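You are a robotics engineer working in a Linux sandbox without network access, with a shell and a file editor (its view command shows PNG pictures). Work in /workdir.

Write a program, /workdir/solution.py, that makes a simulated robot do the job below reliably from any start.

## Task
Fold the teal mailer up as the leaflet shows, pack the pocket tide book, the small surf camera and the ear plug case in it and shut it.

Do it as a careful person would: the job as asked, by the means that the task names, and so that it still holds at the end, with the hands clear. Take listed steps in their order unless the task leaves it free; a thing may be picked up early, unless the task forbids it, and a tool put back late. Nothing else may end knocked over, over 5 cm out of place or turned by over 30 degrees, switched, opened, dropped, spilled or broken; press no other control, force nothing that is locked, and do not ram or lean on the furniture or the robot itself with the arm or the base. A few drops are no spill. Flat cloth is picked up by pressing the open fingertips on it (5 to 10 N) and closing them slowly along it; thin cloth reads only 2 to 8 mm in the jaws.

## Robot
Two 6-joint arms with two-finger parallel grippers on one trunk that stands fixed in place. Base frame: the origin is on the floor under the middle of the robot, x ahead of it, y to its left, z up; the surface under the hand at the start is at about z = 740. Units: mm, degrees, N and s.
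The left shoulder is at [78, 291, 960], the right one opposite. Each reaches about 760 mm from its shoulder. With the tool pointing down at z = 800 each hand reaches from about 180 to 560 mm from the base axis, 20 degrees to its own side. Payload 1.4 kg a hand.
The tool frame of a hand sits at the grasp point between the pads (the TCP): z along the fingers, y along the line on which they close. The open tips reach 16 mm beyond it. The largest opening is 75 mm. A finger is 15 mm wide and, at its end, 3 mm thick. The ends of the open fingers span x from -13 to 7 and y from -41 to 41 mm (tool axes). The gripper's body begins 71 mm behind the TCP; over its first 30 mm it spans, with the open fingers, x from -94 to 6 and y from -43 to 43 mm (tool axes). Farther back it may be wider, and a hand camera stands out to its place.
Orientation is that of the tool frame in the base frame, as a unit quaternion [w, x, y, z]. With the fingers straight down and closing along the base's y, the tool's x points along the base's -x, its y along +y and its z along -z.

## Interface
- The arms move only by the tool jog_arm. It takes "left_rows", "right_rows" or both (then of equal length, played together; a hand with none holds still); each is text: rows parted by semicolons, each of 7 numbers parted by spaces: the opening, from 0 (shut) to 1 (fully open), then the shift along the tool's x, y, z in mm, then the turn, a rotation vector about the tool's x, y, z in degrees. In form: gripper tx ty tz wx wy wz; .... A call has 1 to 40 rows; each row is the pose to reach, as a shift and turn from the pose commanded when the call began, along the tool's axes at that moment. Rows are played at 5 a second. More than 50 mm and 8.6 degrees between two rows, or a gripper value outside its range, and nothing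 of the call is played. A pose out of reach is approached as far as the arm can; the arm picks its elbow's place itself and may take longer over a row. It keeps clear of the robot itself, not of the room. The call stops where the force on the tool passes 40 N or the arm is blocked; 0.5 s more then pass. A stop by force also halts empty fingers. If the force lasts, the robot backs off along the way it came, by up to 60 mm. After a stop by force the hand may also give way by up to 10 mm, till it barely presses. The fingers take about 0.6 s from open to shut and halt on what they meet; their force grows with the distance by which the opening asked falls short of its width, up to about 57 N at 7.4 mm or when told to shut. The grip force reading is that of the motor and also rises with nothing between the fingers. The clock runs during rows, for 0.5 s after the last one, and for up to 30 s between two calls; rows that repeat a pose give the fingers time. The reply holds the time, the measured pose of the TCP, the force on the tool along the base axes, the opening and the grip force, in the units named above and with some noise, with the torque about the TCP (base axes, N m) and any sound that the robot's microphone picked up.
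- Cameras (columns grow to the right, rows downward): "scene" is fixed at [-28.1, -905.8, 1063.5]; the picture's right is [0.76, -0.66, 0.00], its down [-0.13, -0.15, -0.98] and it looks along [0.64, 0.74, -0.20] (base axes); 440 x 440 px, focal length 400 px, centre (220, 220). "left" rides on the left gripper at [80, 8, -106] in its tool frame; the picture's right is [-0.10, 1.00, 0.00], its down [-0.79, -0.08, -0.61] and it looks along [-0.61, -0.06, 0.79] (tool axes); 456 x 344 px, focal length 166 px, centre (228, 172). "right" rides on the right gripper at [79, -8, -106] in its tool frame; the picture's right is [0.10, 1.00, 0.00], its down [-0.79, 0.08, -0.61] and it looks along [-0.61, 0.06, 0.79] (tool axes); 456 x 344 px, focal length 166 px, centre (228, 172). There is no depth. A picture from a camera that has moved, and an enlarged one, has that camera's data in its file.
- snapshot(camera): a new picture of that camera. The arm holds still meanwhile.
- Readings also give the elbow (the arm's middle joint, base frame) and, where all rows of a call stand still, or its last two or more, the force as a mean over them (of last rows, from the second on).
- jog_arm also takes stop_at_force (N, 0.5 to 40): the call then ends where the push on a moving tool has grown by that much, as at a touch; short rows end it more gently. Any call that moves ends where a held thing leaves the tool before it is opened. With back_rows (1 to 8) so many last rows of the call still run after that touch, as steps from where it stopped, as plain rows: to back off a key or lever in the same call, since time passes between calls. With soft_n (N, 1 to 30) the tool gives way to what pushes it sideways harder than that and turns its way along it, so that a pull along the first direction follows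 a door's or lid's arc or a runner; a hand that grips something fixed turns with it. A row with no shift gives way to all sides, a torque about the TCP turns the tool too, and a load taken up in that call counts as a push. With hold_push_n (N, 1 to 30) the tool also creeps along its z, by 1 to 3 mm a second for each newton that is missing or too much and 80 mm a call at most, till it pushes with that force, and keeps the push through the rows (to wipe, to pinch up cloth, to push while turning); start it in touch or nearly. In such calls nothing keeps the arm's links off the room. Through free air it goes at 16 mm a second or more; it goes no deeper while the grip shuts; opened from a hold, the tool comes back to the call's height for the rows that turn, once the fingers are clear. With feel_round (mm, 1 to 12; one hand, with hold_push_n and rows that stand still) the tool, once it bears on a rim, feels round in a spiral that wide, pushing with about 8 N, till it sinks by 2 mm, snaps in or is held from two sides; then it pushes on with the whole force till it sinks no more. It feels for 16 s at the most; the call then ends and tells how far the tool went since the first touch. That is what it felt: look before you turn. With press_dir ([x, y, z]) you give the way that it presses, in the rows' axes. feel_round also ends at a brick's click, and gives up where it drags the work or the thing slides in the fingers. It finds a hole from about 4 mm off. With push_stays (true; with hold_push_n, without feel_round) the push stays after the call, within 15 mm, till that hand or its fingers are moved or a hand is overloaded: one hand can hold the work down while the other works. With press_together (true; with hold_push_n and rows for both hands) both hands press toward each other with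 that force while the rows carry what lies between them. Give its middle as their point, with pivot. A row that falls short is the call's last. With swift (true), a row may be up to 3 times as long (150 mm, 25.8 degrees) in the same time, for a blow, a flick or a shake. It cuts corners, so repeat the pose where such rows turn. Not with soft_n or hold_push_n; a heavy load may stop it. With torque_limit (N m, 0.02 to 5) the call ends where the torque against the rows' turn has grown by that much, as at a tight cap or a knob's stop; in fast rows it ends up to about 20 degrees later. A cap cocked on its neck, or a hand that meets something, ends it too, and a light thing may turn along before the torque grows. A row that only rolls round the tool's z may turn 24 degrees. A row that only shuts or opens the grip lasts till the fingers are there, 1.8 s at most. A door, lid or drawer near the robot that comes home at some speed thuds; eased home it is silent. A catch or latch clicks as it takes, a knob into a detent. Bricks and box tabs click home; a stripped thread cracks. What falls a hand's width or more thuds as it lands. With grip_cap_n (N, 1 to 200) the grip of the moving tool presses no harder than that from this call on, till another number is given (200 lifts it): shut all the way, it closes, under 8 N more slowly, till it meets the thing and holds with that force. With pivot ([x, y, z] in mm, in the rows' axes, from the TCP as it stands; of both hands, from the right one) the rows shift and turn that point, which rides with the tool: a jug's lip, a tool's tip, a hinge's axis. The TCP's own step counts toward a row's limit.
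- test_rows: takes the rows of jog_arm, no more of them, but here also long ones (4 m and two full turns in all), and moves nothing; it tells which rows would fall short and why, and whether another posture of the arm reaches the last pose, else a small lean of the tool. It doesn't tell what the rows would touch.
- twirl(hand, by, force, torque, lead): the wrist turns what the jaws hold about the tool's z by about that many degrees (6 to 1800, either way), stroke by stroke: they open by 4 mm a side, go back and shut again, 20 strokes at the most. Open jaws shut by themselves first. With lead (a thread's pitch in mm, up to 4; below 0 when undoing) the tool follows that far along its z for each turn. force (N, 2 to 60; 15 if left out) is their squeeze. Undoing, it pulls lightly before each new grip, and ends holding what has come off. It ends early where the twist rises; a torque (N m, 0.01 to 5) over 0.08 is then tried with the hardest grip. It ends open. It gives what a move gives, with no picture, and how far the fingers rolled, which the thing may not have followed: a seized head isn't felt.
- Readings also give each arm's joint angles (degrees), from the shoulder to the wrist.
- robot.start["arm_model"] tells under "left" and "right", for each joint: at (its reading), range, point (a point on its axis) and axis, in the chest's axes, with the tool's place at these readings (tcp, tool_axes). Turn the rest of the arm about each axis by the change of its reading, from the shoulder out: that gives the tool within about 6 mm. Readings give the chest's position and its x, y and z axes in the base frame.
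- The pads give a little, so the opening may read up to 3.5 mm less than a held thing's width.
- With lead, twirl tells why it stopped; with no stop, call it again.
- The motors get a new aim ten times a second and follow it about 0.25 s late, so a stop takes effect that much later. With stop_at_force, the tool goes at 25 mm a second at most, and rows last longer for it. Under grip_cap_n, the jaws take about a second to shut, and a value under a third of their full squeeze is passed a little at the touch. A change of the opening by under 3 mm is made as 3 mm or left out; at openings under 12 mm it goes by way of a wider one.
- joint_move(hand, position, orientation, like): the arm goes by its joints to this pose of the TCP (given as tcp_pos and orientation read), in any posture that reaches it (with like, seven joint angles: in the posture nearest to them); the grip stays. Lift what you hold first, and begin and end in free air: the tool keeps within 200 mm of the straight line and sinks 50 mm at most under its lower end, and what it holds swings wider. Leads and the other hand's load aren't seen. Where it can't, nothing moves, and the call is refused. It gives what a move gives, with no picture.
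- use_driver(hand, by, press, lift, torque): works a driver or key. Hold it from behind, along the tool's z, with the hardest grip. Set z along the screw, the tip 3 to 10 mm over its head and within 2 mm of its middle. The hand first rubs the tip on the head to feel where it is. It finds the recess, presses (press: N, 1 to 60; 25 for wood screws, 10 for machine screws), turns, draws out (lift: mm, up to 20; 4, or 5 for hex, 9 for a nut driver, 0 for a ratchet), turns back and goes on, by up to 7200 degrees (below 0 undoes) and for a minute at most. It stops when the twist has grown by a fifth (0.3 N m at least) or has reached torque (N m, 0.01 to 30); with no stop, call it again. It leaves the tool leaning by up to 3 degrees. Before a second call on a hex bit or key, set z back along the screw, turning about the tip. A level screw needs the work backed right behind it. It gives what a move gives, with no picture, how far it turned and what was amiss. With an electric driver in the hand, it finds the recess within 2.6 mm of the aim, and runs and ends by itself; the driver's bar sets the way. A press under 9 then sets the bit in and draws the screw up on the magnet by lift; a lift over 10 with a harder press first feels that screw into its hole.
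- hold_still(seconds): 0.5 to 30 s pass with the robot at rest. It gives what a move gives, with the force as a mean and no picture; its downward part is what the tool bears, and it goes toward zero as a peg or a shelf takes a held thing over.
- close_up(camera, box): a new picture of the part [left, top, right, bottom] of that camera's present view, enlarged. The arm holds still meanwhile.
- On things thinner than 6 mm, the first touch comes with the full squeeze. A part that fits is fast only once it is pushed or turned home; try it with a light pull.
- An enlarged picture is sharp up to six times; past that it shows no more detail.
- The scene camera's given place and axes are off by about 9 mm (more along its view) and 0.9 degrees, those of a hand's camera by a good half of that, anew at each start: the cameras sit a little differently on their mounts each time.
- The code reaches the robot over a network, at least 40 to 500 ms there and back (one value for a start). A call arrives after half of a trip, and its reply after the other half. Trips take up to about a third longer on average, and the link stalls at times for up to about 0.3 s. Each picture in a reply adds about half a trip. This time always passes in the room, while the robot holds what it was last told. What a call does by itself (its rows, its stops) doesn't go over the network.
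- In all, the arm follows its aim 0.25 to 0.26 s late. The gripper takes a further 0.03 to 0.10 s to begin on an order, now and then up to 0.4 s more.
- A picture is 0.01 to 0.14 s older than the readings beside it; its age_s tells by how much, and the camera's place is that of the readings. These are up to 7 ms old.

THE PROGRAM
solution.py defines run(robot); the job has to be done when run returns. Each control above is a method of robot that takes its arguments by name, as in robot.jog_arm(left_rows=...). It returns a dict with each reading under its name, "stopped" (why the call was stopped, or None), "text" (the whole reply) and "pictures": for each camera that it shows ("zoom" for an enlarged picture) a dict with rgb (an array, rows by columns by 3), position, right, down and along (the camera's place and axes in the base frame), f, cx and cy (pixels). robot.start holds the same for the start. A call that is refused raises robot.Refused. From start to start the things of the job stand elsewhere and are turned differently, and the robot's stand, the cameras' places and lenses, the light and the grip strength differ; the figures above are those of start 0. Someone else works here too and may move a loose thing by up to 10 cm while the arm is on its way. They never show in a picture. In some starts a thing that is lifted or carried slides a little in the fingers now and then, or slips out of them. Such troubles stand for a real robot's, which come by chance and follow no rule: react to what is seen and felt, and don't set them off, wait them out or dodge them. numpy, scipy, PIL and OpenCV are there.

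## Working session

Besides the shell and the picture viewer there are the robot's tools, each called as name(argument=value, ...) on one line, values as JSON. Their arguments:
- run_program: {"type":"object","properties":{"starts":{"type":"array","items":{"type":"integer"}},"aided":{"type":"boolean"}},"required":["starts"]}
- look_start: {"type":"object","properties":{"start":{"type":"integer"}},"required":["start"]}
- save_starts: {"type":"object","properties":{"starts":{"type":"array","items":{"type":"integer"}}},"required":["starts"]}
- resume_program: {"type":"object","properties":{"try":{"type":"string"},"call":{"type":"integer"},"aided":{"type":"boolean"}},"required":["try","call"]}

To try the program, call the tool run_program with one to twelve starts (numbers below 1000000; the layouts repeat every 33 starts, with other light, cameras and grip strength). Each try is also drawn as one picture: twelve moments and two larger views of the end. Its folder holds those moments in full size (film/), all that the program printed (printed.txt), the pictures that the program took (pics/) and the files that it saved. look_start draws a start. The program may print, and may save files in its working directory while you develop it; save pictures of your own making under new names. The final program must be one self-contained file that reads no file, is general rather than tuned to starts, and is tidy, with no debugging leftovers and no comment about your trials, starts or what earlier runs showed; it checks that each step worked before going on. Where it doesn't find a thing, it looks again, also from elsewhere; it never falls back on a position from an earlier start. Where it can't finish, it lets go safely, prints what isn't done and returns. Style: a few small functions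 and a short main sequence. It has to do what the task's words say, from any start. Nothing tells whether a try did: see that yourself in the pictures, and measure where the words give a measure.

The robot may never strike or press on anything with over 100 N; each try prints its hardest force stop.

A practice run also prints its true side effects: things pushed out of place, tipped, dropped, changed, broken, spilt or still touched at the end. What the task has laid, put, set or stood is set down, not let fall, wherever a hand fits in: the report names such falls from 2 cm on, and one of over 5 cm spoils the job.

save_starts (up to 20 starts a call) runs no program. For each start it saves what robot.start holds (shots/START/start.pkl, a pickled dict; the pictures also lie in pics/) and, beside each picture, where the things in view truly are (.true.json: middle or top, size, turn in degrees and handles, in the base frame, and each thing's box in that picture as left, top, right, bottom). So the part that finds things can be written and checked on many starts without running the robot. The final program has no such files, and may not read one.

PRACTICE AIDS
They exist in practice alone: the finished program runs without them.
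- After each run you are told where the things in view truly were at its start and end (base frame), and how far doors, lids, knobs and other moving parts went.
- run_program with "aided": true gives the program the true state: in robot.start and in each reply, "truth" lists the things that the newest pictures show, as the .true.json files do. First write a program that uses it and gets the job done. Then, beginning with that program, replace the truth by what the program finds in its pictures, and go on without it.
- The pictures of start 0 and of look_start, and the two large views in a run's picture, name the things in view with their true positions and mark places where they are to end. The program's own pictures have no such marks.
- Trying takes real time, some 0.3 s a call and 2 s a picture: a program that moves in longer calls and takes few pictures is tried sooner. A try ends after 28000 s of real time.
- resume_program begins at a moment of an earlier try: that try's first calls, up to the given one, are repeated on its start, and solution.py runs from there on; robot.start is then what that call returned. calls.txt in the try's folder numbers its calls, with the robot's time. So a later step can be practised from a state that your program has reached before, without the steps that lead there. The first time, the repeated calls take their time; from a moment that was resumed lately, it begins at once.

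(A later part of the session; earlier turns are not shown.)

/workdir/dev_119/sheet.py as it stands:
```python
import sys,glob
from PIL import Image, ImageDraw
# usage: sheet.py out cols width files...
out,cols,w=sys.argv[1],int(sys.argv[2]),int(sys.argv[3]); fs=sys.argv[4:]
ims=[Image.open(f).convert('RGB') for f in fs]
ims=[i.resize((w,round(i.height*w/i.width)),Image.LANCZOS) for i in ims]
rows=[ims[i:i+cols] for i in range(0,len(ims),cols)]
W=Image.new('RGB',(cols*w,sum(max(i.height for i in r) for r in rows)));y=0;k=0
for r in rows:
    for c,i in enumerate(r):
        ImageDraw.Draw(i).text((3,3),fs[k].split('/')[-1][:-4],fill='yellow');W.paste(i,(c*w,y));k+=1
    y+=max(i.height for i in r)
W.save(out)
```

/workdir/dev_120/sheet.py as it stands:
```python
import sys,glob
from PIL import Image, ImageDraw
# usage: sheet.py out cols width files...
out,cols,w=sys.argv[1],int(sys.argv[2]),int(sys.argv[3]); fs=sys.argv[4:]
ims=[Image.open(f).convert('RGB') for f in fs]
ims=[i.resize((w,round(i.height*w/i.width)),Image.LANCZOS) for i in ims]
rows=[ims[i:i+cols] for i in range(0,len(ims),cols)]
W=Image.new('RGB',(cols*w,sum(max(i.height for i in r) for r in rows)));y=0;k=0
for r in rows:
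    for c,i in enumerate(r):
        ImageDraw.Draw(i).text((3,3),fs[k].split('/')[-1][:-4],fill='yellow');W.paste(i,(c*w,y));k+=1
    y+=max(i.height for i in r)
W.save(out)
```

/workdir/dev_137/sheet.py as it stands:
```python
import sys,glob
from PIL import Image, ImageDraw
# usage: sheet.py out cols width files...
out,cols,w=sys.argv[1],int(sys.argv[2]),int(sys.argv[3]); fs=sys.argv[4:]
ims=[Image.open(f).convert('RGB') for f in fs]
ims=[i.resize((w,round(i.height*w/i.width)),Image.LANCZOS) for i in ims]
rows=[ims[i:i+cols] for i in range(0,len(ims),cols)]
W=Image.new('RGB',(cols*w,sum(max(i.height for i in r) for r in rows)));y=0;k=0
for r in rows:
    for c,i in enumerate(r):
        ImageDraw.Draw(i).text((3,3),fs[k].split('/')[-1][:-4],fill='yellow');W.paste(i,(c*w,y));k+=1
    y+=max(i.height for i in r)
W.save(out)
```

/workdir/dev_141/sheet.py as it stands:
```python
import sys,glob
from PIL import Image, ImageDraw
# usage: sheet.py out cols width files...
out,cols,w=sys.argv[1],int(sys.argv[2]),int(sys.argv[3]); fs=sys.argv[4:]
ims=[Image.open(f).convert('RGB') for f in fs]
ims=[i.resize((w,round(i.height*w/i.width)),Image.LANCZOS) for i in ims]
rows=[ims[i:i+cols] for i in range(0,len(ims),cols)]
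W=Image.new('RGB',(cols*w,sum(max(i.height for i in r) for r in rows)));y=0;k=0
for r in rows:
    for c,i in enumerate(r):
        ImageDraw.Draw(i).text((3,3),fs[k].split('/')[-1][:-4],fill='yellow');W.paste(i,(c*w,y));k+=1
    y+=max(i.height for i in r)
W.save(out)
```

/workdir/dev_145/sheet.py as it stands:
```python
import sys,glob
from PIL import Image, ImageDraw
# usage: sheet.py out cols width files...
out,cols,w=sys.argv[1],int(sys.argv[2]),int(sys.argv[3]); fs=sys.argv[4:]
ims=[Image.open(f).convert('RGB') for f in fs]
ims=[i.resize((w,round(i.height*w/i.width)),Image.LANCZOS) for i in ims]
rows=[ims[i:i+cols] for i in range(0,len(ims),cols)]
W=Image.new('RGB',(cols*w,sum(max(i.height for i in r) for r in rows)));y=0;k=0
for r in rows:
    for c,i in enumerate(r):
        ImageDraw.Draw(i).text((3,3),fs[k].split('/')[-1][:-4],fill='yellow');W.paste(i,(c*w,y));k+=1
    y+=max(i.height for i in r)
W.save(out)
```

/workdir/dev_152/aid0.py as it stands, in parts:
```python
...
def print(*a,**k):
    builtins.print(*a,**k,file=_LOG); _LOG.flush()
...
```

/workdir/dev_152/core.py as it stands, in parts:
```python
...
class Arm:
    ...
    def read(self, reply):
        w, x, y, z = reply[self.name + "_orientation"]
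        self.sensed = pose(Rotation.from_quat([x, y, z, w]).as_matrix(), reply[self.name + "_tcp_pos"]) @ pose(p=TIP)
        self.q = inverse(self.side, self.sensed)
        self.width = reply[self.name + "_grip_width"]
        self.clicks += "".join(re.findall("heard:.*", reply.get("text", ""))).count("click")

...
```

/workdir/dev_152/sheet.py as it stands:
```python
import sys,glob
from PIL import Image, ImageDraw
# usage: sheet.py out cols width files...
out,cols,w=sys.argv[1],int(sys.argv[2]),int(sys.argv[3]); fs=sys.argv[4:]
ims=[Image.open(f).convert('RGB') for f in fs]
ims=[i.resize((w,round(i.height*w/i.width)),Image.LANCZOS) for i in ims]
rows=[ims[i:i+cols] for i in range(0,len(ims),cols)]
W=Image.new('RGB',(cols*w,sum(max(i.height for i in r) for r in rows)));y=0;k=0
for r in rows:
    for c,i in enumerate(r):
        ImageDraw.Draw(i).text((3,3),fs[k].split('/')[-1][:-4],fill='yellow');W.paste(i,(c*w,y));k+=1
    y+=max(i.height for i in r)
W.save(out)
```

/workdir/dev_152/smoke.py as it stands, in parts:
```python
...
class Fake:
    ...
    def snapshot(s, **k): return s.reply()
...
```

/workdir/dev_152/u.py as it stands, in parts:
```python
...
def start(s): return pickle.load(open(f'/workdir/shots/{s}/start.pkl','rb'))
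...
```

```bash
cd /workdir; (OMP_NUM_THREADS=2 timeout 200 python3 dev/replay.py dev 153_start632 2>&1 | tail -5); cut -c1-220 /tmp/replay/log.txt | tail -120
```

```text
Not done: raising the front wall; turning the mailer; folding the left ears; folding the right ears; raising the left outer wall; raising the right outer wall; locking the right inner wall; locking the left inner wall; packing the book; packing the case; packing the camera; folding the tuck flap; folding the lid's right wing; folding the lid's left wing; shutting the lid; putting the leaflet back
.t291 r[ 343.3   56.5 1008. ] e[-0.  0. -0.] F[0 0 0] w0 |heard: click
.t293 r[ 270. -380.  975.] e[-0.  0.  0.] F[0 0 0] w0 |heard: click
   at 355_zoom.png v [38, 39] shift [ 0.1 -0.5  0.1] [-0.1  0.5 -0.7]
 see (375 151 -11) fr17 ba78
AGAIN raising the front wall
.t295 l[301.1 339.8 995. ] e[-0.  0.  0.] F[0 0 0] w0 |heard: click
.t298 l[335.6 167.5 802. ] e[ 2.9 -1.6 -2. ] F[0 0 0] w0 |heard: click
.t299 l[328.5 177.1 747.9] e[-5.4  2.2 -6.1] F[0 0 0] w0 |heard: click
.t301 l[299.3 180.4 722.4] e[-34.6   5.4 -21.6] F[0 0 0] w0 |heard: click
  touch left -13.0 -18.8
.t303 r[370.5 -21.3 810. ] e[ 0.  0. -0.] F[0 0 0] w0 H[0 0 0] |heard: click
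.t304 r[379.1  16.  743.5] e[ 1.3  1.7 -4.9] F[0 0 0] w0 H[0 0 0] |heard: click
.t306 r[384.9  46.5 751.7] e[ 1.4  4.  -0.5] F[0 0 0] w0 H[0 0 0] |heard: click
.t308 r[397.3 112.9 793.6] e[ 1.9 12.   2.9] F[0 0 0] w0 H[0 0 0] |heard: click
.t310 r[395.1 133.5 753.3] e[ -7.4  -2.5 -25.3] F[0 0 0] w0 H[0 0 0] |heard: click
.t310 r[388.2 122.  733.5] e[-14.3 -14.  -45.2] F[0 0 0] w0 H[0 0 0] |heard: click
.t313 l[287.5 157.9 866.5] e[ 2.7 -1.5  6.5] F[0 0 0] w0 H[0 0 0] |heard: click
.t314 r[390.8 129.6 719.1] e[-13.1 -13.2 -43.6] F[0 0 0] w0 |heard: click
.t314 r[390.8 129.6 719.1] e[-13.1 -13.2 -43.6] F[0 0 0] w0 |heard: click
.t317 r[374.6   7.2 830.5] e[-2.1 -2.1  4.2] F[0 0 0] w0 |heard: click
.t319 r[ 270. -380.  975.] e[-0.  0.  0.] F[0 0 0] w0 |heard: click
.t321 l[302.8 339.8 994.1] e[ 1.7 -0.  -0.9] F[0 0 0] w0 |heard: click
.t323 l[ 320.   188.3 1008. ] e[ 0.  0. -0.] F[0 0 0] w0 |heard: click
.t325 l[270. 380. 975.] e[-0.  0.  0.] F[0 0 0] w0 |heard: click
.t327 r[ 320.   114.3 1008. ] e[-0. -0.  0.] F[0 0 0] w0 |heard: click
.t329 r[ 270. -380.  975.] e[-0.  0.  0.] F[0 0 0] w0 |heard: click
   at 398_zoom.png v [40, 41] shift [ 1.3 -0.5  0.3] [-1.3  0.5 -0.5]
 see (372 205 -10) fr72 ba78
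AGAIN raising the front wall
.t331 l[292.6 391.2 995. ] e[-0. -0.  0.] F[0 0 0] w0 |heard: click
.t334 l[332.8 220.4 802.4] e[ 3.2 -1.2 -1.6] F[0 0 0] w0 |heard: click
.t335 l[324.9 228.5 748.3] e[-5.7  1.1 -5.7] F[0 0 0] w0 |heard: click
.t337 l[302.6 225.4 727.3] e[-28.   -2.1 -16.7] F[0 0 0] w0 |heard: click
  touch left -13.0 -13.8
.t339 r[373.4  32.5 810. ] e[0. 0. 0.] F[0 0 0] w0 H[0 0 0] |heard: click
.t340 r[379.2  69.3 742.3] e[-0.3  1.  -6.1] F[0 0 0] w0 H[0 0 0] |heard: click
.t342 r[385.5 101.1 752.1] e[ 1.2  4.4 -0.1] F[0 0 0] w0 H[0 0 0] |heard: click
.t344 r[394.7 167.8 793.6] e[ 0.3 12.4  3. ] F[0 0 0] w0 H[0 0 0] |heard: click
.t346 r[391.8 186.9 749.9] e[ -8.6  -3.7 -28.7] F[0 0 0] w0 H[0 0 0] |heard: click
.t346 r[385.2 174.1 727.7] e[-15.2 -16.5 -51. ] F[0 0 0] w0 H[0 0 0] |heard: click
.t349 l[284.9 209.6 866.1] e[ 2.9 -0.8  6.1] F[0 0 0] w0 H[0 0 0] |heard: click
.t351 r[387.3 181.8 710.4] e[-14.3 -15.7 -49.3] F[0 0 0] w0 |heard: click
.t351 r[387.3 181.8 710.4] e[-14.3 -15.7 -49.3] F[0 0 0] w0 |heard: click
.t353 r[376.9  60.8 830.7] e[-1.8 -2.4  4.5] F[0 0 0] w0 |heard: click
.t355 r[ 270. -380.  975.] e[-0.  0.  0.] F[0 0 0] w0 |heard: click
.t358 l[293.7 391.2 993.9] e[ 1.1  0.1 -1.1] F[0 0 0] w0 |heard: click
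.t360 l[ 317.4  242.1 1008. ] e[0. 0. 0.] F[0 0 0] w0 |heard: click
.t362 l[270. 380. 975.] e[-0.  0.  0.] F[0 0 0] w0 |heard: click
.t364 r[ 317.4  168.1 1008. ] e[-0.  0. -0.] F[0 0 0] w0 |heard: click
.t366 r[ 270. -380.  975.] e[-0.  0.  0.] F[0 0 0] w0 |heard: click
   at 440_zoom.png v [42, 43] shift [1.9 0.1 1.2] [-1.8 -0.1 -0.9]
 see (372 205 -10) fr73 ba78
AGAIN raising the front wall
.t368 l[293.5 392.1 995. ] e[0. 0. 0.] F[0 0 0] w0 |heard: click
.t371 l[332.1 220.9 802.4] e[ 3.2 -1.2 -1.6] F[0 0 0] w0 |heard: click
.t371 l[324.3 229.1 748.3] e[-5.7  1.1 -5.7] F[0 0 0] w0 |heard: click
.t373 l[302.  225.9 727.4] e[-27.9  -2.1 -16.6] F[0 0 0] w0 |heard: click
  touch left -13.0 -13.8
.t375 r[370.9  32.6 810. ] e[0. 0. 0.] F[0 0 0] w0 H[0 0 0] |heard: click
.t377 r[376.7  69.1 742.1] e[-0.6  0.8 -6.3] F[0 0 0] w0 H[0 0 0] |heard: click
.t378 r[383.7 101.1 752.1] e[ 1.2  4.4 -0.1] F[0 0 0] w0 H[0 0 0] |heard: click
.t380 r[393.7 167.7 793.8] e[ 0.6 12.4  3.2] F[0 0 0] w0 H[0 0 0] |heard: click
.t382 r[390.9 186.6 750. ] e[ -8.5  -3.8 -28.7] F[0 0 0] w0 H[0 0 0] |heard: click
.t383 r[384.2 173.8 727.6] e[-15.2 -16.7 -51.1] F[0 0 0] w0 H[0 0 0] |heard: click
.t386 l[284.1 210.6 866. ] e[ 2.9 -0.8  6. ] F[0 0 0] w0 H[0 0 0] |heard: click
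.t387 r[386.3 181.3 707.4] e[-14.4 -16.  -49.3] F[0 0 0] w0 |heard: click
.t387 r[386.3 181.3 707.4] e[-14.4 -16.  -49.3] F[0 0 0] w0 |heard: click
.t390 r[374.6  60.9 830.7] e[-1.8 -2.4  4.4] F[0 0 0] w0 |heard: click
.t392 r[ 270. -380.  975.] e[-0.  0.  0.] F[0 0 0] w0 |heard: click
.t394 l[294.6 392.1 993.8] e[ 1.1  0.1 -1.2] F[0 0 0] w0 |heard: click
.t396 l[ 316.6  242.2 1008. ] e[0. 0. 0.] F[0 0 0] w0 |heard: click
.t398 l[270. 380. 975.] e[-0.  0.  0.] F[0 0 0] w0 |heard: click
.t400 r[ 316.6  168.2 1008. ] e[ 0.  0. -0.] F[0 0 0] w0 |heard: click
.t402 r[ 270. -380.  975.] e[-0.  0.  0.] F[0 0 0] w0 |heard: click
   at 482_zoom.png v [44, 45] shift [2.2 0.9 1.2] [-2.1 -0.9  0.6]
 see (371 209 -11) fr72 ba78
AGAIN raising the front wall
.t404 l[296.1 397.1 995. ] e[ 0. -0. -0.] F[0 0 0] w0 |heard: click
.t407 l[331.7 225.4 802.4] e[ 3.2 -1.1 -1.6] F[0 0 0] w0 |heard: click
.t408 l[324.  233.4 748.4] e[-5.7  1.  -5.6] F[0 0 0] w0 |heard: click
.t410 l[301.7 229.9 727.5] e[-28.   -2.5 -16.5] F[0 0 0] w0 |heard: click
  touch left -13.0 -13.7
.t412 r[367.2  36.3 810. ] e[0. 0. 0.] F[0 0 0] w0 H[0 0 0] |heard: click
.t413 r[373.1  72.3 741.6] e[-1.1  0.4 -6.7] F[0 0 0] w0 H[0 0 0] |heard: click
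.t415 r[381.2 104.7 752.2] e[1.3 4.5 0. ] F[0 0 0] w0 H[0 0 0] |heard: click
.t417 r[392.6 171.  794.2] e[ 1.1 12.4  3.5] F[0 0 0] w0 H[0 0 0] |heard: click
.t419 r[390.1 189.5 749.7] e[ -8.3  -4.2 -28.9] F[0 0 0] w0 H[0 0 0] |heard: click
.t419 r[383.1 176.4 726.9] e[-15.3 -17.3 -51.8] F[0 0 0] w0 H[0 0 0] |heard: click
.t422 l[283.3 216.  865.8] e[ 2.7 -0.6  5.8] F[0 0 0] w0 H[0 0 0] |heard: click
.t424 r[385.2 183.9 703.9] e[-14.6 -16.7 -49.8] F[0 0 0] w0 |heard: click
.t424 r[385.2 183.9 703.9] e[-14.6 -16.7 -49.8] F[0 0 0] w0 |heard: click
.t427 r[371.5  64.5 830.6] e[-1.8 -2.4  4.3] F[0 0 0] w0 |heard: click
.t429 r[ 270. -380.  975.] e[-0.  0.  0.] F[0 0 0] w0 |heard: click
.t431 l[297.2 397.2 993.8] e[ 1.1  0.1 -1.2] F[0 0 0] w0 |heard: click
.t433 l[ 315.9  245.9 1008. ] e[-0.  0.  0.] F[0 0 0] w0 |heard: click
.t435 l[270. 380. 975.] e[-0.  0.  0.] F[0 0 0] w0 |heard: click
.t437 r[ 315.9  171.9 1008. ] e[-0.  0.  0.] F[0 0 0] w0 |heard: click
.t439 r[ 270. -380.  975.] e[-0.  0.  0.] F[0 0 0] w0 |heard: click
   at 524_zoom.png v [46, 47] shift [2.5 0.9 0.9] [-2.4 -0.9  0.1]
 see (370 209 -12) fr74 ba78
AGAIN raising the front wall
.t440 l[270. 380. 975.] e[0. 0. 0.] F[0 0 0] w0 |heard: click
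.t441 r[ 270. -380.  975.] e[0. 0. 0.] F[0 0 0] w0 |heard: click
.t442 l[270. 380. 975.] e[0. 0. 0.] F[0 0 0] w0 |heard: click
.t443 r[ 270. -380.  975.] e[0. 0. 0.] F[0 0 0] w0 |heard: click
.stage 9 442.9999999999996
.stage 10 442.9999999999996
.stage 11 442.9999999999996
.stage 12 442.9999999999996
.stage 13 442.9999999999996
.stage 14 442.9999999999996
.stage 15 442.9999999999996
.stage 16 442.9999999999996
.stage 17 442.9999999999996
.stage 18 442.9999999999996
.stage 19 442.9999999999996
.stage 20 442.9999999999996
.stage 21 442.9999999999996
.stage 22 442.9999999999996
.stage 23 442.9999999999996
```

```bash
cd /workdir; grep -E "^ see|stroke|^OK|AGAIN|calib|TROUBLE|edge|stand" /tmp/replay/log.txt | cut -c1-200 | head -60; sed -n 290,400p runs/153_start632/calls.txt | awk '{printf "%s:%s:%s ", $1,$2,$4}'; ls runs/153_start632/pics | tail -40 | tr '\n' ' '; cat dev/stand.py
```

```text
calibration 18 [ 0.3 -2.2  1.3 -0.   1.7  4.  -0.1 -1.  -6.1 -0.3 -0.2 -0.   0.1  0.3 -0.1  0.1  0.8 -4.2] [-0.5 -0.4  0.7 -0.7 -2.2 -2.5  0.1  1.  -0.3 -0.7 -0.5 -0.   0.6 -0.5 -0.1  2.9  1.8 -5.5] [
calibration 18 [ 0.3 -2.2  1.3  0.   1.7  4.  -0.1 -1.  -6.3 -0.3 -0.2 -0.   0.1  0.3 -0.1  0.2  0.8 -4.3] [-0.5 -0.4  0.7 -0.7 -2.2 -2.5  0.1  1.  -0.3 -0.7 -0.5 -0.   0.6 -0.5 -0.1  2.9  1.8 -5.5] [
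calibration 18 [ 0.3 -2.2  1.3  0.1  1.7  4.  -0.1 -1.  -6.5 -0.3 -0.2 -0.   0.1  0.4 -0.1  0.2  0.8 -4.4] [-0.6 -0.3  0.7 -0.7 -2.2 -2.5  0.1  1.  -0.3 -0.7 -0.5 -0.   0.6 -0.5 -0.1  2.9  1.9 -5.5] [
  stand [580.  -60.  -13.4] 0.54
edge 188 wood [169.6 121.5  74.6] spots [526. 290.] [496. 464.] [ 337. -205.]
OK finding the mailer t58
OK setting the case aside t71
OK setting the book aside t87
OK setting the camera aside t99
OK making room beside the leaflet t99
 see (335 44 44)
stroke [334.5  43.6  44.2] [405.  135.    4.4]
 see (408 136 5)
stroke [408.4 135.6   5.4] [400.  80.   0.]
 see (399 98 5)
OK placing the blank t171
 see (395 94 6) fr22
OK loosening the front wall t209
 see (398 93 6) ba91
OK raising the back wall t257
 see (375 151 -11) fr17 ba78
AGAIN raising the front wall
 see (372 205 -10) fr72 ba78
AGAIN raising the front wall
 see (372 205 -10) fr73 ba78
AGAIN raising the front wall
 see (371 209 -11) fr72 ba78
AGAIN raising the front wall
 see (370 209 -12) fr74 ba78
AGAIN raising the front wall
290:430.5:jog_arm 291:432.5:jog_arm 292:433.9:joint_move 293:435.0:hold_still 294:436.6:jog_arm 295:438.0:jog_arm 296:438.8:jog_arm 297:440.6:jog_arm 298:442.6:jog_arm 299:444.0:joint_move 300:445.1:hold_still 301:446.7:jog_arm 302:447.6:joint_move 303:448.6:hold_still 304:450.2:jog_arm 305:451.1:joint_move 306:452.1:hold_still 307:453.5:joint_move 308:455.3:hold_still 309:455.4:close_up 310:456.8:joint_move 311:457.9:hold_still 312:459.5:joint_move 313:461.3:hold_still 314:461.4:close_up 315:463.1:joint_move 316:464.1:hold_still 317:466.0:joint_move 318:467.7:hold_still 319:471.4:jog_arm 320:472.6:jog_arm 321:475.2:jog_arm 322:476.5:joint_move 323:478.3:hold_still 324:480.3:jog_arm 325:482.3:jog_arm 326:484.9:jog_arm 327:487.8:jog_arm 328:489.4:jog_arm 329:490.7:jog_arm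 330:491.6:jog_arm 331:493.2:jog_arm 332:495.0:jog_arm 333:496.4:joint_move 334:497.4:hold_still 335:499.1:jog_arm 336:500.5:jog_arm 337:501.3:jog_arm 338:503.1:jog_arm 339:505.1:jog_arm 340:506.3:joint_move 341:507.4:hold_still 342:509.1:jog_arm 343:509.9:joint_move 344:511.0:hold_still 345:512.6:jog_arm 346:513.4:joint_move 347:514.5:hold_still 348:515.8:joint_move 349:517.6:hold_still 350:517.7:close_up 351:519.0:joint_move 352:520.1:hold_still 353:521.8:joint_move 354:523.5:hold_still 355:523.6:close_up 356:525.4:joint_move 357:526.4:hold_still 358:528.3:joint_move 359:530.1:hold_still 360:533.7:jog_arm 361:534.9:jog_arm 362:537.5:jog_arm 363:538.9:joint_move 364:540.7:hold_still 365:542.7:jog_arm 366:544.7:jog_arm 367:546.4:jog_arm 368:547.8:jog_arm 369:548.6:jog_arm 370:550.2:jog_arm 371:552.2:jog_arm 372:553.6:joint_move 373:554.7:hold_still 374:556.3:jog_arm 375:557.7:jog_arm 376:558.7:jog_arm 377:560.5:jog_arm 378:562.5:jog_arm 379:563.6:joint_move 380:564.7:hold_still 381:566.3:jog_arm 382:567.1:joint_move 383:568.2:hold_still 384:569.8:jog_arm 385:570.7:joint_move 386:571.8:hold_still 387:572.9:joint_move 388:574.7:hold_still 389:574.8:close_up 390:576.0:joint_move 391:577.1:hold_still 392:578.8:joint_move 393:580.7:hold_still 394:580.8:close_up 395:582.5:joint_move 396:583.6:hold_still 397:585.4:joint_move 398:587.2:hold_still 399:590.8:jog_arm 400:592.1:jog_arm 190_left.json 190_left.png 195_right.json 195_right.png 216_left.json 216_left.png 221_right.json 221_right.png 240_left.json 240_left.png 246_right.json 246_right.png 273_zoom.json 273_zoom.png 278_zoom.json 278_zoom.png 309_zoom.json 309_zoom.png 314_zoom.json 314_zoom.png 350_zoom.json 350_zoom.png 355_zoom.json 355_zoom.png 393_zoom.json 393_zoom.png 398_zoom.json 398_zoom.png 435_zoom.json 435_zoom.png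 440_zoom.json 440_zoom.png 477_zoom.json 477_zoom.png 482_zoom.json 482_zoom.png 518_zoom.json 518_zoom.png 524_zoom.json 524_zoom.png # ---------------------------------------------------------------- the leaflet's loose stand

# the face, from the left end of its foot: x along the foot, y up the slope, z toward the reader
FACE = pose(turn(-90 * Z) @ turn(60 * X), 3 * Z)
FACE_SIZE = vec(420, 305)
WRIST_MOTOR = vec(-150, 0, -160)      # its outer end, tool frame


def paperness(rgb, wood):
    """1 where a pixel is bluer than wood and not dark, else 0."""
    red, green, blue = np.moveaxis(rgb / wood, -1, 0)
    return np.clip((blue - 1.1 * green) / 0.06, 0, 1) * (green > 0.3)


def face_outline(inset):
    """Points round the leaflet's face, so far within its edge."""
    shares = np.linspace(0.03, 0.97, 24)
    near, far = np.full(2, inset), FACE_SIZE - inset
    points = [(share * FACE_SIZE[0], y, 0) for y in (near[1], far[1]) for share in shares]
    return apply(FACE, points + [(x, share * FACE_SIZE[1], 0) for x in (near[0], far[0]) for share in shares])


def fit_stand(views, wood):
    """The stand's place (x, y, yaw), from the first view in which paper ends at such an outline; or None."""
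    for view in views:
        place = vec(640, -140, 0)
        for step, counts in ((20, (13, 12, 8)), (8, (4, 4, 4)), (3, (4, 4, 4))):
            grid = np.meshgrid(*[np.arange(-count, count + 1) for count in counts])
            places = place + np.stack(grid, -1).reshape(-1, 3) * step * (1, 1, 0.2)
            frames = np.array([on_table(*place) for place in places])
            turns, shifts = frames[:, :3, :3].transpose(0, 2, 1), frames[:, None, :3, 3]
            outlines = [face_outline(inset) @ turns + shifts for inset in (step, -step)]
            within, beyond = (paperness(view.colours(view.pixels(outline)), wood) for outline in outlines)
            contrast = np.nan_to_num(within - beyond).mean(1)
            place = places[contrast.argmax()]
        note("  stand", place, "%.2f" % contrast.max())
        if contrast.max() > 0.2:
            return place


def displacement(stand, home):
    """How far the middle of the stand lies from where it was."""
    return np.linalg.norm(apply(on_table(*stand) - on_table(*home), (85, -210, 0)))


def overlap(stand, points):
    """How deep each point lies in the space behind the face; below 0 where it is clear."""
    if stand is None:
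        return np.full(np.shape(points)[:-1], -999)
    x, y, z = np.moveaxis(apply(inv(on_table(*stand) @ FACE), points), -1, 0)
    return np.min([x, FACE_SIZE[0] - x, FACE_SIZE[1] - y, -z], 0)


def way_round(arm, goal):
    """The poses by which a hand goes to the goal, so that it does not sweep the stand on its way."""
    def swept(*poses):
        joints = [arm.joints(T) for T in poses]
        way = [q for a, b in zip(joints, joints[1:]) for q in np.linspace(np.nan_to_num(a), b, 12)]
        return max(overlap(arm.stand, apply(arm.true_pose(q, arm.errors), [*HULL, WRIST_MOTOR])).max() for q in way)

    enough = max(swept(arm.at, arm.at), swept(goal, goal), -25) + 10
    if swept(arm.at, goal) < enough:
        return [goal]
    vias = [pose(p=(-back, 0, 30)) @ between(arm.at, goal, share) for back in (70, 130, 190) for share in (0.5, 0.8, 0.2, 1, 0)]
    ways = [[via, goal] for via in vias if via[0, 3] > 250 and arm.reaches(via)]
    return min(ways + [[goal]], key=lambda way: max(swept(arm.at, *way), enough))


def crowding(stand):
    """How far the left end of the stand reaches into the space that the right hand needs for folding."""
    return 0 if stand is None else np.interp(stand[1], (-280, -230, -190, -130), (480, 515, 545, 570)) - stand[0]


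def push_stand(arm, distance):
    """Push the left end of the stand back with the fingertips; it turns about its right end."""
    frame = on_table(*arm.stand)
    near, end = (frame @ pose(slanted(arm.side, 0, 35), (ahead + 20, -30, 40)) for ahead in (-25, distance))
    arm.move((arm.aim, 0), rest=3)
    arm.jump(raised(backed(near, 40), 50))
    arm.move(near, speed=80, rest=0)
    arm.move((end, 0, 2 * frame[:3, 0]), speed=35, rest=3)
    arm.move(backed(end, 25), raised(backed(end, 150), 30), rest=0)
    arm.move((arm.aim, 75), rest=3)


def forking(stand, up, slant, dip, roll):
    """Open jaws round the left edge of the face, so far up; slanted off its plane, dipped and rolled."""
    R = turn(slant * Y) @ turn(-dip * Z) @ np.array([Y, Z, X]).T @ turn(roll * Z)
    return on_table(*stand) @ FACE @ pose(R, (0, up, -3)) @ pose(p=(0, 25 * np.sign(slant * R[2, 1]), 28))


def pull_stand(arms, stand, home, mailer):
    """Draw the stand home by its left edge: hooked by one finger, or gripped where it has to go sideways."""
    way = vec(*(home - stand)[:2], 0)
    slants = [0] * int(abs(way[1]) > abs(way[0])) + list(range(10, 61, 5))
    options = slants, arms, (110, 140, 170, 200, 230), (0, 15, -15), (0, 180, 35, -35, 145, 215)
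    for slant, arm, up, dip, roll in itertools.product(*options):
        start = forking(stand, up, slant, dip, roll)
        loose = pose(p=way) @ start if slant else forking(home, up, 0, dip, roll)
        end = pose(p=12 * np.sign(slant) * unit(way)) @ loose
        poses = [backed(start, 55), start, end, backed(loose, 55)]
        _, y, z = np.concatenate([apply(T, (HULL + HULL[:, None]).reshape(-1, 3) / 2) for T in poses]).T
        if np.all(z > TABLE + np.where(y > mailer["y"] - 120, 90, 25)) and all(arm.reaches(T) for T in poses):
            break
    else:
        raise Trouble("the leaflet is out of reach")
    note("  hook", arm.name, slant, up, dip, roll, way)
    above = [arm.within(pose(p=(-45, 0, 45)) @ T) for T in (poses[0], poses[3])]
    arm.move((arm.aim, 75), rest=3)
    arm.jump(above[0])
    arm.move(poses[0], start, speed=60)
    arm.move((start, 75 if slant else 0), rest=4)
    arm.move((end, None, unit(way)), speed=35, rest=3)
    arm.move((loose, 75), rest=4)
    arm.move(poses[3], above[1], speed=60, rest=0)
    park(arm)
```

```bash
cd /workdir; tail -50 runs/153_start633/calls.txt | awk '{printf "%s:%s:%s ", $1,$2,$4}'; echo; OMP_NUM_THREADS=1 python3 dev/leaf.py 153 2>&1 | tail -20; cat shots/633/pics/000_*.true.json | python3 -c "
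import sys,re
t=sys.stdin.read()
for m in re.finditer('leaflet',t): print(t[m.start()-10:m.start()+260].replace('\n',' ').replace('  ',''))"
```

```text
1007:1919.2:joint_move 1008:1921.2:hold_still 1009:1921.6:close_up 1010:1923.6:joint_move 1011:1925.0:hold_still 1012:1926.8:joint_move 1013:1928.9:hold_still 1014:1929.2:snapshot 1015:1930.8:joint_move 1016:1932.8:hold_still 1017:1933.2:snapshot 1018:1934.8:joint_move 1019:1936.1:hold_still 1020:1937.7:hold_still 1021:1938.1:snapshot 1022:1940.3:jog_arm 1023:1942.6:jog_arm 1024:1943.6:joint_move 1025:1945.0:hold_still 1026:1946.9:jog_arm 1027:1947.9:joint_move 1028:1949.3:hold_still 1029:1951.2:jog_arm 1030:1952.2:joint_move 1031:1953.6:hold_still 1032:1955.5:jog_arm 1033:1956.5:joint_move 1034:1957.9:hold_still 1035:1959.5:joint_move 1036:1961.5:hold_still 1037:1961.9:close_up 1038:1963.6:joint_move 1039:1965.0:hold_still 1040:1966.9:joint_move 1041:1968.9:hold_still 1042:1969.3:close_up 1043:1971.3:joint_move 1044:1972.7:hold_still 1045:1975.0:jog_arm 1046:1976.1:joint_move 1047:1977.4:hold_still 1048:1979.3:jog_arm 1049:1980.4:joint_move 1050:1981.7:hold_still 1051:1983.6:jog_arm 1052:1984.7:joint_move 1053:1986.0:hold_still 1054:1987.9:jog_arm 1055:1989.0:joint_move 1056:1990.4:hold_still 
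[ 575.78877707 -178.21127973  742.        ] [ 516.15544446 -594.52628127  742.        ] [ 722.26745699 -199.19301666 1003.54746689] 420.56428148561184 300.50509877774914 60.50044237828067 [np.float64(619.2114507285286), np.float64(-396.859648962985), np.float64(-98.15164871625569)]
153_start628 L 1 start [ 658. -328.  -80.] (0.93) corner [ 549. -133.]  moved  28.7 mm   1.0 deg (0.94)
153_start629 L 2 start [ 742. -371.  -78.] (0.98) corner [ 626. -181.]  moved   0.1 mm  -0.1 deg (0.98)
153_start632 L 5 start [ 594. -279. -104.] (0.80) corner [573. -57.]  moved   0.7 mm   0.1 deg (0.99)
153_start633 L 6 start [ 552. -310.  -76.] (0.93) corner [ 428. -125.]  moved  82.1 mm -18.4 deg (0.92)
153_start634 L 7 start [ 773. -359.  -98.] (0.87) corner [ 730. -140.]  moved   0.1 mm   0.0 deg (0.88)
153_start636 L 9 start [ 575. -432.  -89.] (0.98) corner [ 498. -223.]  moved  22.0 mm  -5.0 deg (0.99)
153_start638 L11 start [ 667. -212.  -95.] (0.64) corner [610.   3.]  moved   7.2 mm  -0.5 deg (0.37)
153_start640 L13 start [ 787. -286. -100.] (0.96) corner [749. -67.]  moved   0.2 mm   0.0 deg (0.96)
153_start642 L15 start [ 732. -438.  -96.] (0.83) corner [ 679. -221.]  moved   0.6 mm   0.0 deg (0.84)
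153_start649 L22 start [ 869. -310.  -99.] (0.99) corner [829. -90.]  moved   1.6 mm   0.5 deg (0.74)
153_start657 L30 start [ 755. -463. -115.] (0.74) corner [ 778. -241.]  moved   0.1 mm  -0.0 deg (0.74)
153_start658 L31 start [ 610. -412.  -74.] (0.93) corner [ 482. -229.]  moved  12.4 mm   1.3 deg (0.94)
```

```bash
cd /workdir; sed -n 276,292p runs/153_start632/calls.txt | tr '\n' ';'; echo; head -5 runs/153_start632/calls.txt; (OMP_NUM_THREADS=4 timeout 500 python3 - <<'E'
import subprocess
open('/tmp/p633.py','w').write('''
_pull = pull_stand
def pull_stand(arms, stand, home, mailer):
    import pickle
    pickle.dump((stand, home, dict(x=mailer["x"], y=mailer["y"]), [a.errors for a in arms]), open("/tmp/p633.pkl", "wb"))
    return _pull(arms, stand, home, mailer)
''')
E
); cat dev/survey.py | sed -n 1,91p; sed -n 220,247p dev/fold.py; cat dev/slide.py | head -80
```

```text
276 405.8 s close_up;277 407.4 s joint_move;278 408.5 s hold_still;279 410.5 s joint_move;280 412.3 s hold_still;281 415.9 s jog_arm;282 417.1 s jog_arm;283 419.8 s jog_arm;284 421.2 s joint_move;285 423.0 s hold_still;286 425.1 s jog_arm;287 426.7 s jog_arm;288 428.1 s jog_arm;289 428.9 s jog_arm;290 430.5 s jog_arm;291 432.5 s jog_arm;292 433.9 s joint_move;
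1 1.0 s joint_move
2 2.1 s hold_still
3 3.6 s joint_move
4 4.7 s hold_still
5 5.7 s joint_move


# ---------------------------------------------------------------- surveying

def slanted(side, lean, pitch=0, roll=0):
    """Fingers down, leaning in from the arm's own side, tipped forward by pitch and rolled."""
    return turn(-side * lean * X) @ turn(-pitch * Y) @ turn(-side * roll * Z) @ FLIP


def park(arm):
    T = pose(slanted(arm.side, 0, 5), (270, 380 * arm.side, 975))
    if np.abs(arm.aim - T).max() > 0.1:
        arm.jump(T, 0.5)


def overview(arm, tries=0):
    """Three pictures that show all of the table on the arm's side; each further try looks from elsewhere."""
    views, y = [], (310, 255, 350)[tries % 3] * arm.side
    for pitch, x, z in ((-12, 290, 920), (20, 440, 1000)):
        arm.jump(pose(slanted(arm.side, 0, pitch), (x, y, z)))
        views.append(look(arm))
    park(arm)
    arm.wait(0.7)
    return views + [look(arm)]


def viewpoint(arm, mailer, height=0):
    """A pose from which the camera looks down on the mailer, at a point this high above its floor."""
    R = turn(-35 * arm.side * Z) @ slanted(arm.side, 0, 14 + height / 7)
    x, y = np.clip((mailer["x"], mailer["y"]), (300, -150), (560, 300))
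    return pose(R, (x - 55, y + 37 * arm.side, TABLE + 268))


def side_point(arm, mailer):
    """A pose from which the camera looks at the mailer from the side, low over the table."""
    R = turn(24 * arm.side * Z) @ slanted(arm.side, 70, 0, 90)
    return pose(R, (mailer["x"] - 5, mailer["y"] + 190 * arm.side, TABLE + 130))


def calibration_views(arm, mailer, tries):
    """Look at the flat blank from many postures; each further try looks from elsewhere."""
    middle = np.clip(apply(mailer.frame, (0, 60, 0)), (360, -40, 0), (470, 120, 999)) + (0, 30, -20)[tries % 3] * arm.side * Y
    poses = [pose(slanted(arm.side, *slant), middle + vec(*shift) * (1, arm.side, 1)) for *slant, shift in (
        (0, 0, 0, (-90, 60, 180)), (25, 20, 0, (-40, 0, 130)), (0, 25, 50, (-20, 70, 150)), (15, 0, 100, (0, 40, 140)),
        (50, 0, 85, (20, 20, 130)), (40, -10, 40, (-40, 60, 110)), (65, 15, 0, (-50, 90, 100)), (35, 0, -25, (-70, 10, 130)))]
    views, zooms = [], []
    arm.move((arm.aim, 75), rest=3)
    for T in poses + [viewpoint(arm, Mailer(*middle[:2], 0))]:
        arm.jump(T)
        zooms.append(arm.robot.close_up(camera=arm.name, box=[150, 102, 306, 220])["pictures"]["zoom"])
        views.append(look(arm))
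    park(arm)
    sight_fingers(arm, zooms)
    return views


def wood_colour(views):
    """The colour of the bare table."""
    rgb = np.stack([table_map(views, lambda rgb: rgb[..., channel], TABLE, 8)[35:60, 20:160] for channel in range(3)], -1)
    return np.median(rgb[tealness(rgb) < -0.03], 0)


def is_wood(rgb, wood):
    red, green, blue = np.moveaxis(rgb / wood, -1, 0)
    return (red > 0.68) & (np.abs(green - red) < 0.2) & (blue < red + 0.35)


def table_edge(views, wood):
    """How far ahead the table begins."""
    bare = table_map(views, lambda rgb: np.where(tealness(rgb) > 0.08, 0, is_wood(rgb, wood) - 0.5), TABLE, 4)[:75]
    return 104 + 4 * np.cumsum(bare[:, 110:290].sum(1)).argmin()


def survey(arms, tries):
    """Find the flat blank and the table's edge, and calibrate both arms."""
    for arm in arms:
        arm.stated = arm.lens = inv(arm.sensed) @ camera_pose(arm.robot.start["pictures"][arm.name])
        park(arm)
    wide = [view for arm in arms for view in overview(arm, tries)]
    mailer = find_blank(wide)
    if mailer is None:
        raise Trouble("the mailer is not in sight")
    views = [view for arm in arms for view in calibration_views(arm, mailer, tries)]
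    for _ in range(3):
        placed = [view for view in views if place_camera(view, mailer)]
        mailer = calibrate(arms, placed, mailer)
        for view in views + wide:
            view.at = view.arm.camera(view.q)
    if min(sum(view.arm is arm for view in placed) for arm in arms) < 6 - tries // 2:
        raise Trouble("the mailer did not show clearly")
    return mailer, wide
def lock_wall(arm, station):
    """Close the jaws round a side wall, and press on its top with the palm till the tabs click into the floor."""
    def jaws(inner, opening, z, force, lean=0):
        T = station.hand(arm, (30, arm.side * inner, z), lean, 45) @ pose(p=arm.side * opening / 2 * Y)
        return T, opening, -force * Z

    arm.move(jaws(44, 62, 60, 3, 10), jaws(45, 54, 52, 3), speed=40)
    arm.move(jaws(47, 50, 40, 3), jaws(54, 42, 32, 3), speed=30)
    arm.move(jaws(63, 32, 28, 2), jaws(72, 21, 26, 1), speed=20)
    arm.bearing, clicks = vec(4, 0, -80), arm.clicks
    arm.move(jaws(87.4, 0, 23, 0), speed=20, rest=5, grip_cap_n=200)
    station = station.shifted(0.7 * station.way(Y) @ (arm.at - arm.aim)[:3, 3] * Y)
    for tries in range(5):
        arm.move(jaws(75, 18, 24, 1), speed=20, rest=3, grip_cap_n=200)
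        if tries > 1 and arm.side < 0:      # an ear is in the way where its wall leans out
            for end in (1, -1) if tries % 2 else (-1, 1):
                erect(arm.other, station.shifted(8 * X), end)
        arm.move(jaws(87.4, 0, 22, 0), speed=20, rest=5, grip_cap_n=200)
        if not 5 < arm.width < 15:
            raise Trouble("the wall is not between the jaws")
        arm.move(jaws(87.4, 0, 22, 0), rest=2, grip_cap_n=7)
        arm.move(jaws(87.4, 0, 15, 8), jaws(87.4, 0, 14, 23), speed=18, rest=4, may_stop=True)
        arm.move(jaws(87.4, 0, 16, 2), speed=40)
        if arm.clicks >= clicks + (2 if tries < 2 else 1):
            arm.move((arm.at, 30), rest=3, grip_cap_n=200)
            arm.bearing = np.zeros(3)
            lift(arm, 80)
            return True
# ---------------------------------------------------------------- sliding the flat blank

# pairs of opposite inner corners, each with its way out, and the sense of turning that the pair drives best
NOTCHES = [((136, -56), (1, -1), (-136, 56), (-1, 1), 1), ((136, 56), (1, 1), (-136, -56), (-1, -1), -1),
           ((78, 218), (1, 0.4), (-136, -56), (-1, -1), -1), ((-78, 218), (-1, 0.4), (136, -56), (1, -1), 1)]


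def upright(arm, point):
    """The most upright pose in which the fingers' ends reach a point, if possible with a well bent elbow, or None."""
    away = arm.polar(point)[0]
    for elbow, pitch in [(55, pitch) for pitch in sorted(range(-20, 31, 2), key=abs)] + [(45, 32), (45, 36), (36, 40)]:
        T = pose(turn(0.7 * away * Z) @ slanted(arm.side, 0, pitch), point)
        if arm.reaches(T, elbow) and arm.reaches(raised(T, 45)):
            return T


def squeezing(arms, place, corners, edge, gap=5):
    """Both hands' poses in two opposite corners of the blank, if they can be there."""
    points = apply(on_table(*place), [(*(corner + gap * vec(*out)), 1.5) for corner, out in corners])
    poses = [upright(arm, point) for arm, point in zip(arms, points)]
    if poses[0] is None or poses[1] is None or min(T[0, 3] for T in poses) < edge + 15:
        return None
    apart = poses[0][:3, 3] - poses[1][:3, 3]
    return poses if apart[1] > 0.3 * abs(apart[0]) else None


def room(place):
    """How far the flat blank stays from the robot's axis."""
    return np.linalg.norm(apply(on_table(*place), RIM)[:, :2], axis=1).min()


def stroke(arms, start, goal, edge):
    """The pair of corners and the blank's places with which it gets nearest to the goal in one go."""
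    best = (10, None, None)
    change = vec(goal[0] - start[0], goal[1] - start[1], wrap(goal[2] - start[2]))
    for a, a_out, b, b_out, sense in NOTCHES:
        most = 180 if sense * change[2] > 0 else 50
        for corners in (((a, a_out), (b, b_out)), ((b, b_out), (a, a_out))):
            if any(squeezing(arms, start, corners, edge, gap) is None for gap in (13, 5)):
                continue
            places = [start]
            for part in (change * (1, 1, 0), np.clip(change[2], -most, most) * Z):
                count = int(np.linalg.norm(part * (1, 1, 2.5)) / 12) + 1
                for _ in range(count):
                    place = places[-1] + part / count
                    if squeezing(arms, place, corners, edge) is None or room(place) < min(room(start), 112):
                        break
                    places.append(place)
            gain = np.linalg.norm((places[-1] - start) * (1, 1, 2.5))
            if gain > best[0] + 10:
                best = (gain, corners, places)
    return best[1:]


def slide(arms, corners, places, edge):
    """Cage the blank between two fingertips in its corners and take it along."""
    for arm, T in zip(arms, squeezing(arms, places[0], corners, edge, 13)):
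        touch(arm, T, -3 * Z, above=45)
    level = {arm: max((arm.at - arm.aim)[2, 3] - 4, 0) for arm in arms}       # where the table felt higher than reckoned
    rows = {arm: [] for arm in arms}
    for index, place in enumerate(places):
        poses = squeezing(arms, place, corners, edge)
        for arm, T, other in zip(arms, poses, poses[::-1]):
            heading = unit(T[:3, 3] - arm.aim[:3, 3] + 1e-3 * X) * (1, 1, 0)
            outward = max(heading @ unit(T[:3, 3] - (60, 300 * arm.side, TABLE)), 0)        # that way a finger digs in
            force = 2 * heading + unit(other[:3, 3] - T[:3, 3]) - 3 * (1 - outward) * Z
            rows[arm] += arm.plan([(raised(T, level[arm]), 0, force)], 55 if index else 30)
        count = max(len(part) for part in rows.values())
        rows = {arm: part + part[-1:] * (count - len(part)) for arm, part in rows.items()}
    play(rows, rest=2)
    away = squeezing(arms, places[-1], corners, edge - 20, 13) or poses
    play({arm: arm.plan([raised(T, 3 + level[arm])], 40) + arm.plan([raised(T, 45)], 100)
          for arm, T in zip(arms, away)})
```

```bash
cd /workdir; P=runs/153_start632/pics; python3 dev/sheet.py v/s.png 3 420 $P/273_zoom.png $P/278_zoom.png $P/309_zoom.png $P/314_zoom.png runs/153_start632/film/08_386s.png runs/153_start632/film/09_478s.png
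```

```text
(no output)
```

View /workdir/v/s.png

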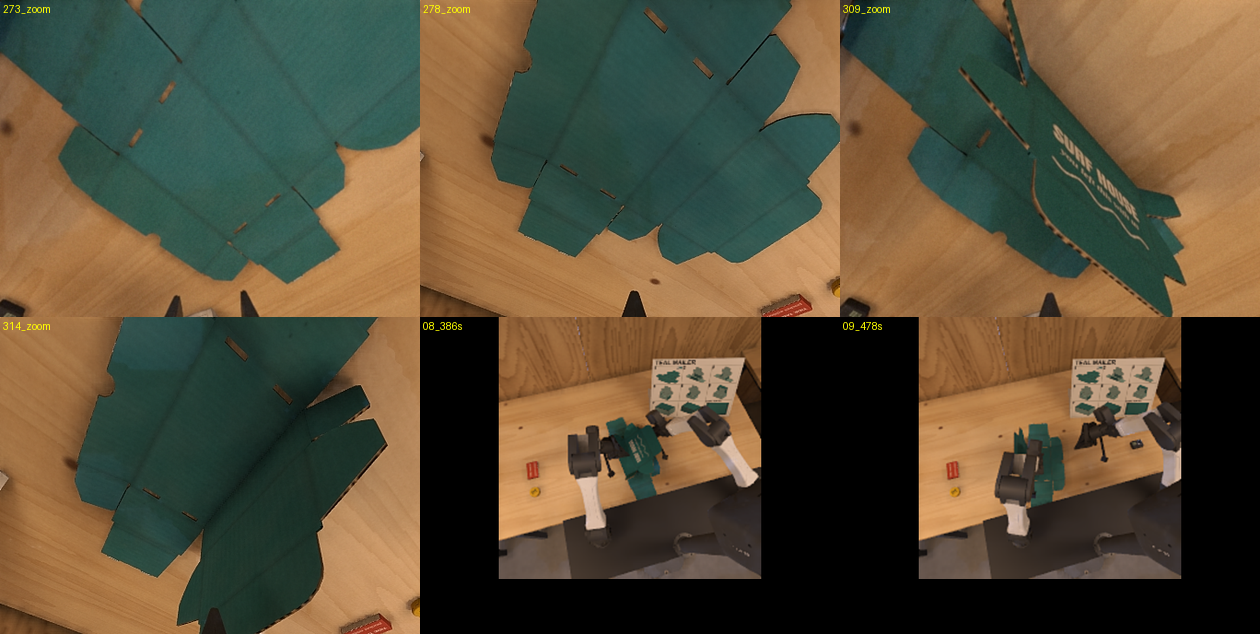

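```bash
cd /workdir; cat > solution.py <<'E'
def run(robot):
    print(robot.start["text"])
    robot.snapshot(camera="scene"); robot.snapshot(camera="left"); robot.snapshot(camera="right")
E
```

```text
(no output)
```

resume_program(try="153_start632", call=286)

```text
start 632: the program ran to its end; ended at 426 s after 3 calls; force stops 1, the hardest at 40 N; side effects: lost mailer is still touched; lost mailer lid is still touched; picture: runs/155_start632/film.png
truly, at the start (base frame, mm): teal mailer middle [333.0, 43.0, 741.0], turned 44.0 degrees; pocket tide book middle [524.0, 318.0, 748.0], turned -80.0 degrees; teal mailer inside top [330.0, 46.0, 743.0], turned 44.0 degrees; small surf camera middle [343.0, -202.0, 752.0], turned -120.0 degrees; ear plug case middle [499.0, 466.0, 749.0], turned -45.0 degrees; teal mailer left outer wall middle [245.0, -42.0, 741.0], turned to -0.0 degrees (shut 90.0, open 0.0); teal mailer left wall top middle [220.0, -66.0, 741.0], turned to 0.0 degrees (shut 90.0, open 0.0); teal mailer left back ear middle [195.0, 26.0, 741.0], turned to 0.0 degrees (shut 90.0, open 0.0); teal mailer right lid wing middle [289.0, 237.0, 741.0], turned to 0.0 degrees (shut 90.0, open 0.0); teal mailer left front ear middle [312.0, -95.0, 741.0], turned to -0.0 degrees (shut 90.0, open 0.0); teal mailer left inner wall middle [196.0, -90.0, 741.0], turned to 0.0 degrees (shut 90.0, open 0.0); teal mailer back wall middle [274.0, 105.0, 741.0], turned to -0.0 degrees (shut 90.0, open 0.0); teal mailer front wall middle [393.0, -18.0, 741.0], turned to 0.0 degrees (shut 90.0, open 0.0); teal mailer right back ear middle [355.0, 181.0, 741.0], turned to 0.0 degrees (shut 90.0, open 0.0); teal mailer left lid wing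 middle [141.0, 94.0, 741.0], turned to 0.0 degrees (shut 90.0, open 0.0); teal mailer lid middle [215.0, 165.0, 741.0], turned to -0.0 degrees (shut 90.0, open 0.0)
truly, at the end (base frame, mm): teal mailer middle [398.0, 96.0, 741.0], turned 5.0 degrees; pocket tide book middle [449.0, 561.0, 748.0], turned -1.0 degrees; teal mailer inside top [398.0, 100.0, 743.0], turned 5.0 degrees; small surf camera middle [344.0, -340.0, 752.0], turned -90.0 degrees; ear plug case middle [340.0, 562.0, 749.0], turned -65.0 degrees; teal mailer back wall middle [393.0, 153.0, 773.0], turned to 84.5 degrees (shut 90.0, open 0.0); teal mailer front wall middle [406.0, 12.0, 750.0], turned to 15.8 degrees (shut 90.0, open 0.0); teal mailer left outer wall middle [276.0, 85.0, 742.0], turned to 0.0 degrees (shut 90.0, open 0.0); teal mailer left back ear middle [284.0, 154.0, 770.0], turned to -29.6 degrees (shut 90.0, open 0.0); teal mailer right front ear middle [517.0, 23.0, 750.0], turned to 0.0 degrees (shut 90.0, open 0.0); teal mailer left wall top middle [242.0, 81.0, 742.0], turned to 0.1 degrees (shut 90.0, open 0.0); teal mailer left front ear middle [295.0, 3.0, 750.0], turned to 0.0 degrees (shut 90.0, open 0.0); teal mailer lid middle [392.0, 161.0, 856.0], turned to -0.2 degrees (shut 90.0, open 0.0); teal mailer left lid wing middle [290.0, 151.0, 857.0], turned to 0.0 degrees (shut 90.0, open 0.0); teal mailer left inner wall middle [208.0, 78.0, 742.0], turned to -0.0 degrees (shut 90.0, open 0.0); teal mailer right back ear middle [500.0, 174.0, 770.0], turned to -29.6 degrees (shut 90.0, open 0.0)
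truly, parts that move: teal mailer left outer wall turns from 90 (shut) to 0 (open) degrees: -0 at the start, -0 to 2.9 on the way, 0 at the end; teal mailer left wall top turns from 90 (shut) to 0 (open) degrees: 0 at the start, 0 to 0.2 on the way, 0.1 at the end; teal mailer left back ear turns from 90 (shut) to 0 (open) degrees: 0 at the start, -55.3 to 0.1 on the way, -29.6 at the end; teal mailer right lid wing turns from 90 (shut) to 0 (open) degrees: 0 at the start, -0.5 to 0 on the way, -0.5 at the end; teal mailer left front ear turns from 90 (shut) to 0 (open) degrees: -0 at the start, -0 to -0 on the way, 0 at the end; teal mailer left inner wall turns from 90 (shut) to 0 (open) degrees: 0 at the start, 0 to 0 on the way, -0 at the end; teal mailer back wall turns from 90 (shut) to 0 (open) degrees: -0 at the start, -0.2 to 154 on the way, 84.5 at the end; teal mailer front wall turns from 90 (shut) to 0 (open) degrees: 0 at the start, 0 to 43.2 on the way, 15.8 at the end
time_s: 425.1
left_tcp_pos: [347.1, 106.0, 759.0]
left_orientation: [0.172, -0.015, 0.985, -0.009]
left_wrist_force: [0.7, 0.4, 0.8]
left_wrist_torque: [0.03, 0.02, 0.01]
left_grip_width: 0.0
left_gripper_force: 45.2
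left_joint angles: [35.0, 28.4, 0.0, 124.6, 10.1, 100.6, 35.2]
left_elbow: [179.2, 216.0, 1192.1]
right_tcp_pos: [444.4, -44.1, 750.6]
right_orientation: [-0.036, -0.027, 0.911, 0.41]
right_wrist_force: [0.4, -0.3, 0.2]
right_wrist_torque: [0.0, -0.01, 0.0]
right_grip_width: 0.0
right_gripper_force: 45.0
right_joint angles: [17.0, 61.0, 0.0, 81.3, 26.3, 42.3, 18.7]
right_elbow: [300.0, -227.0, 1088.0]
right joints allow a turn about the tool's z of: [100.0, -140.0]
chest position: [0.1, -0.1, 960.1]
chest axes: [[1.0, 0.0, 0.0], [0.0, 1.0, 0.0], [0.0, 0.0, 1.0]]
stops so far: 1, the hardest at 40 N
stopped in row 7 (right hand): the force on the tool passed its limit at 40 N (the readings are from after the stop); the commanded pose is now the measured one
```

```bash
cd /workdir; cp final_152.py solution.py; ls runs | tail -3; ls runs/154*/pics
```

```text
153_start657
153_start658
155_start632ls: cannot access 'runs/154*/pics': No such file or directory
```

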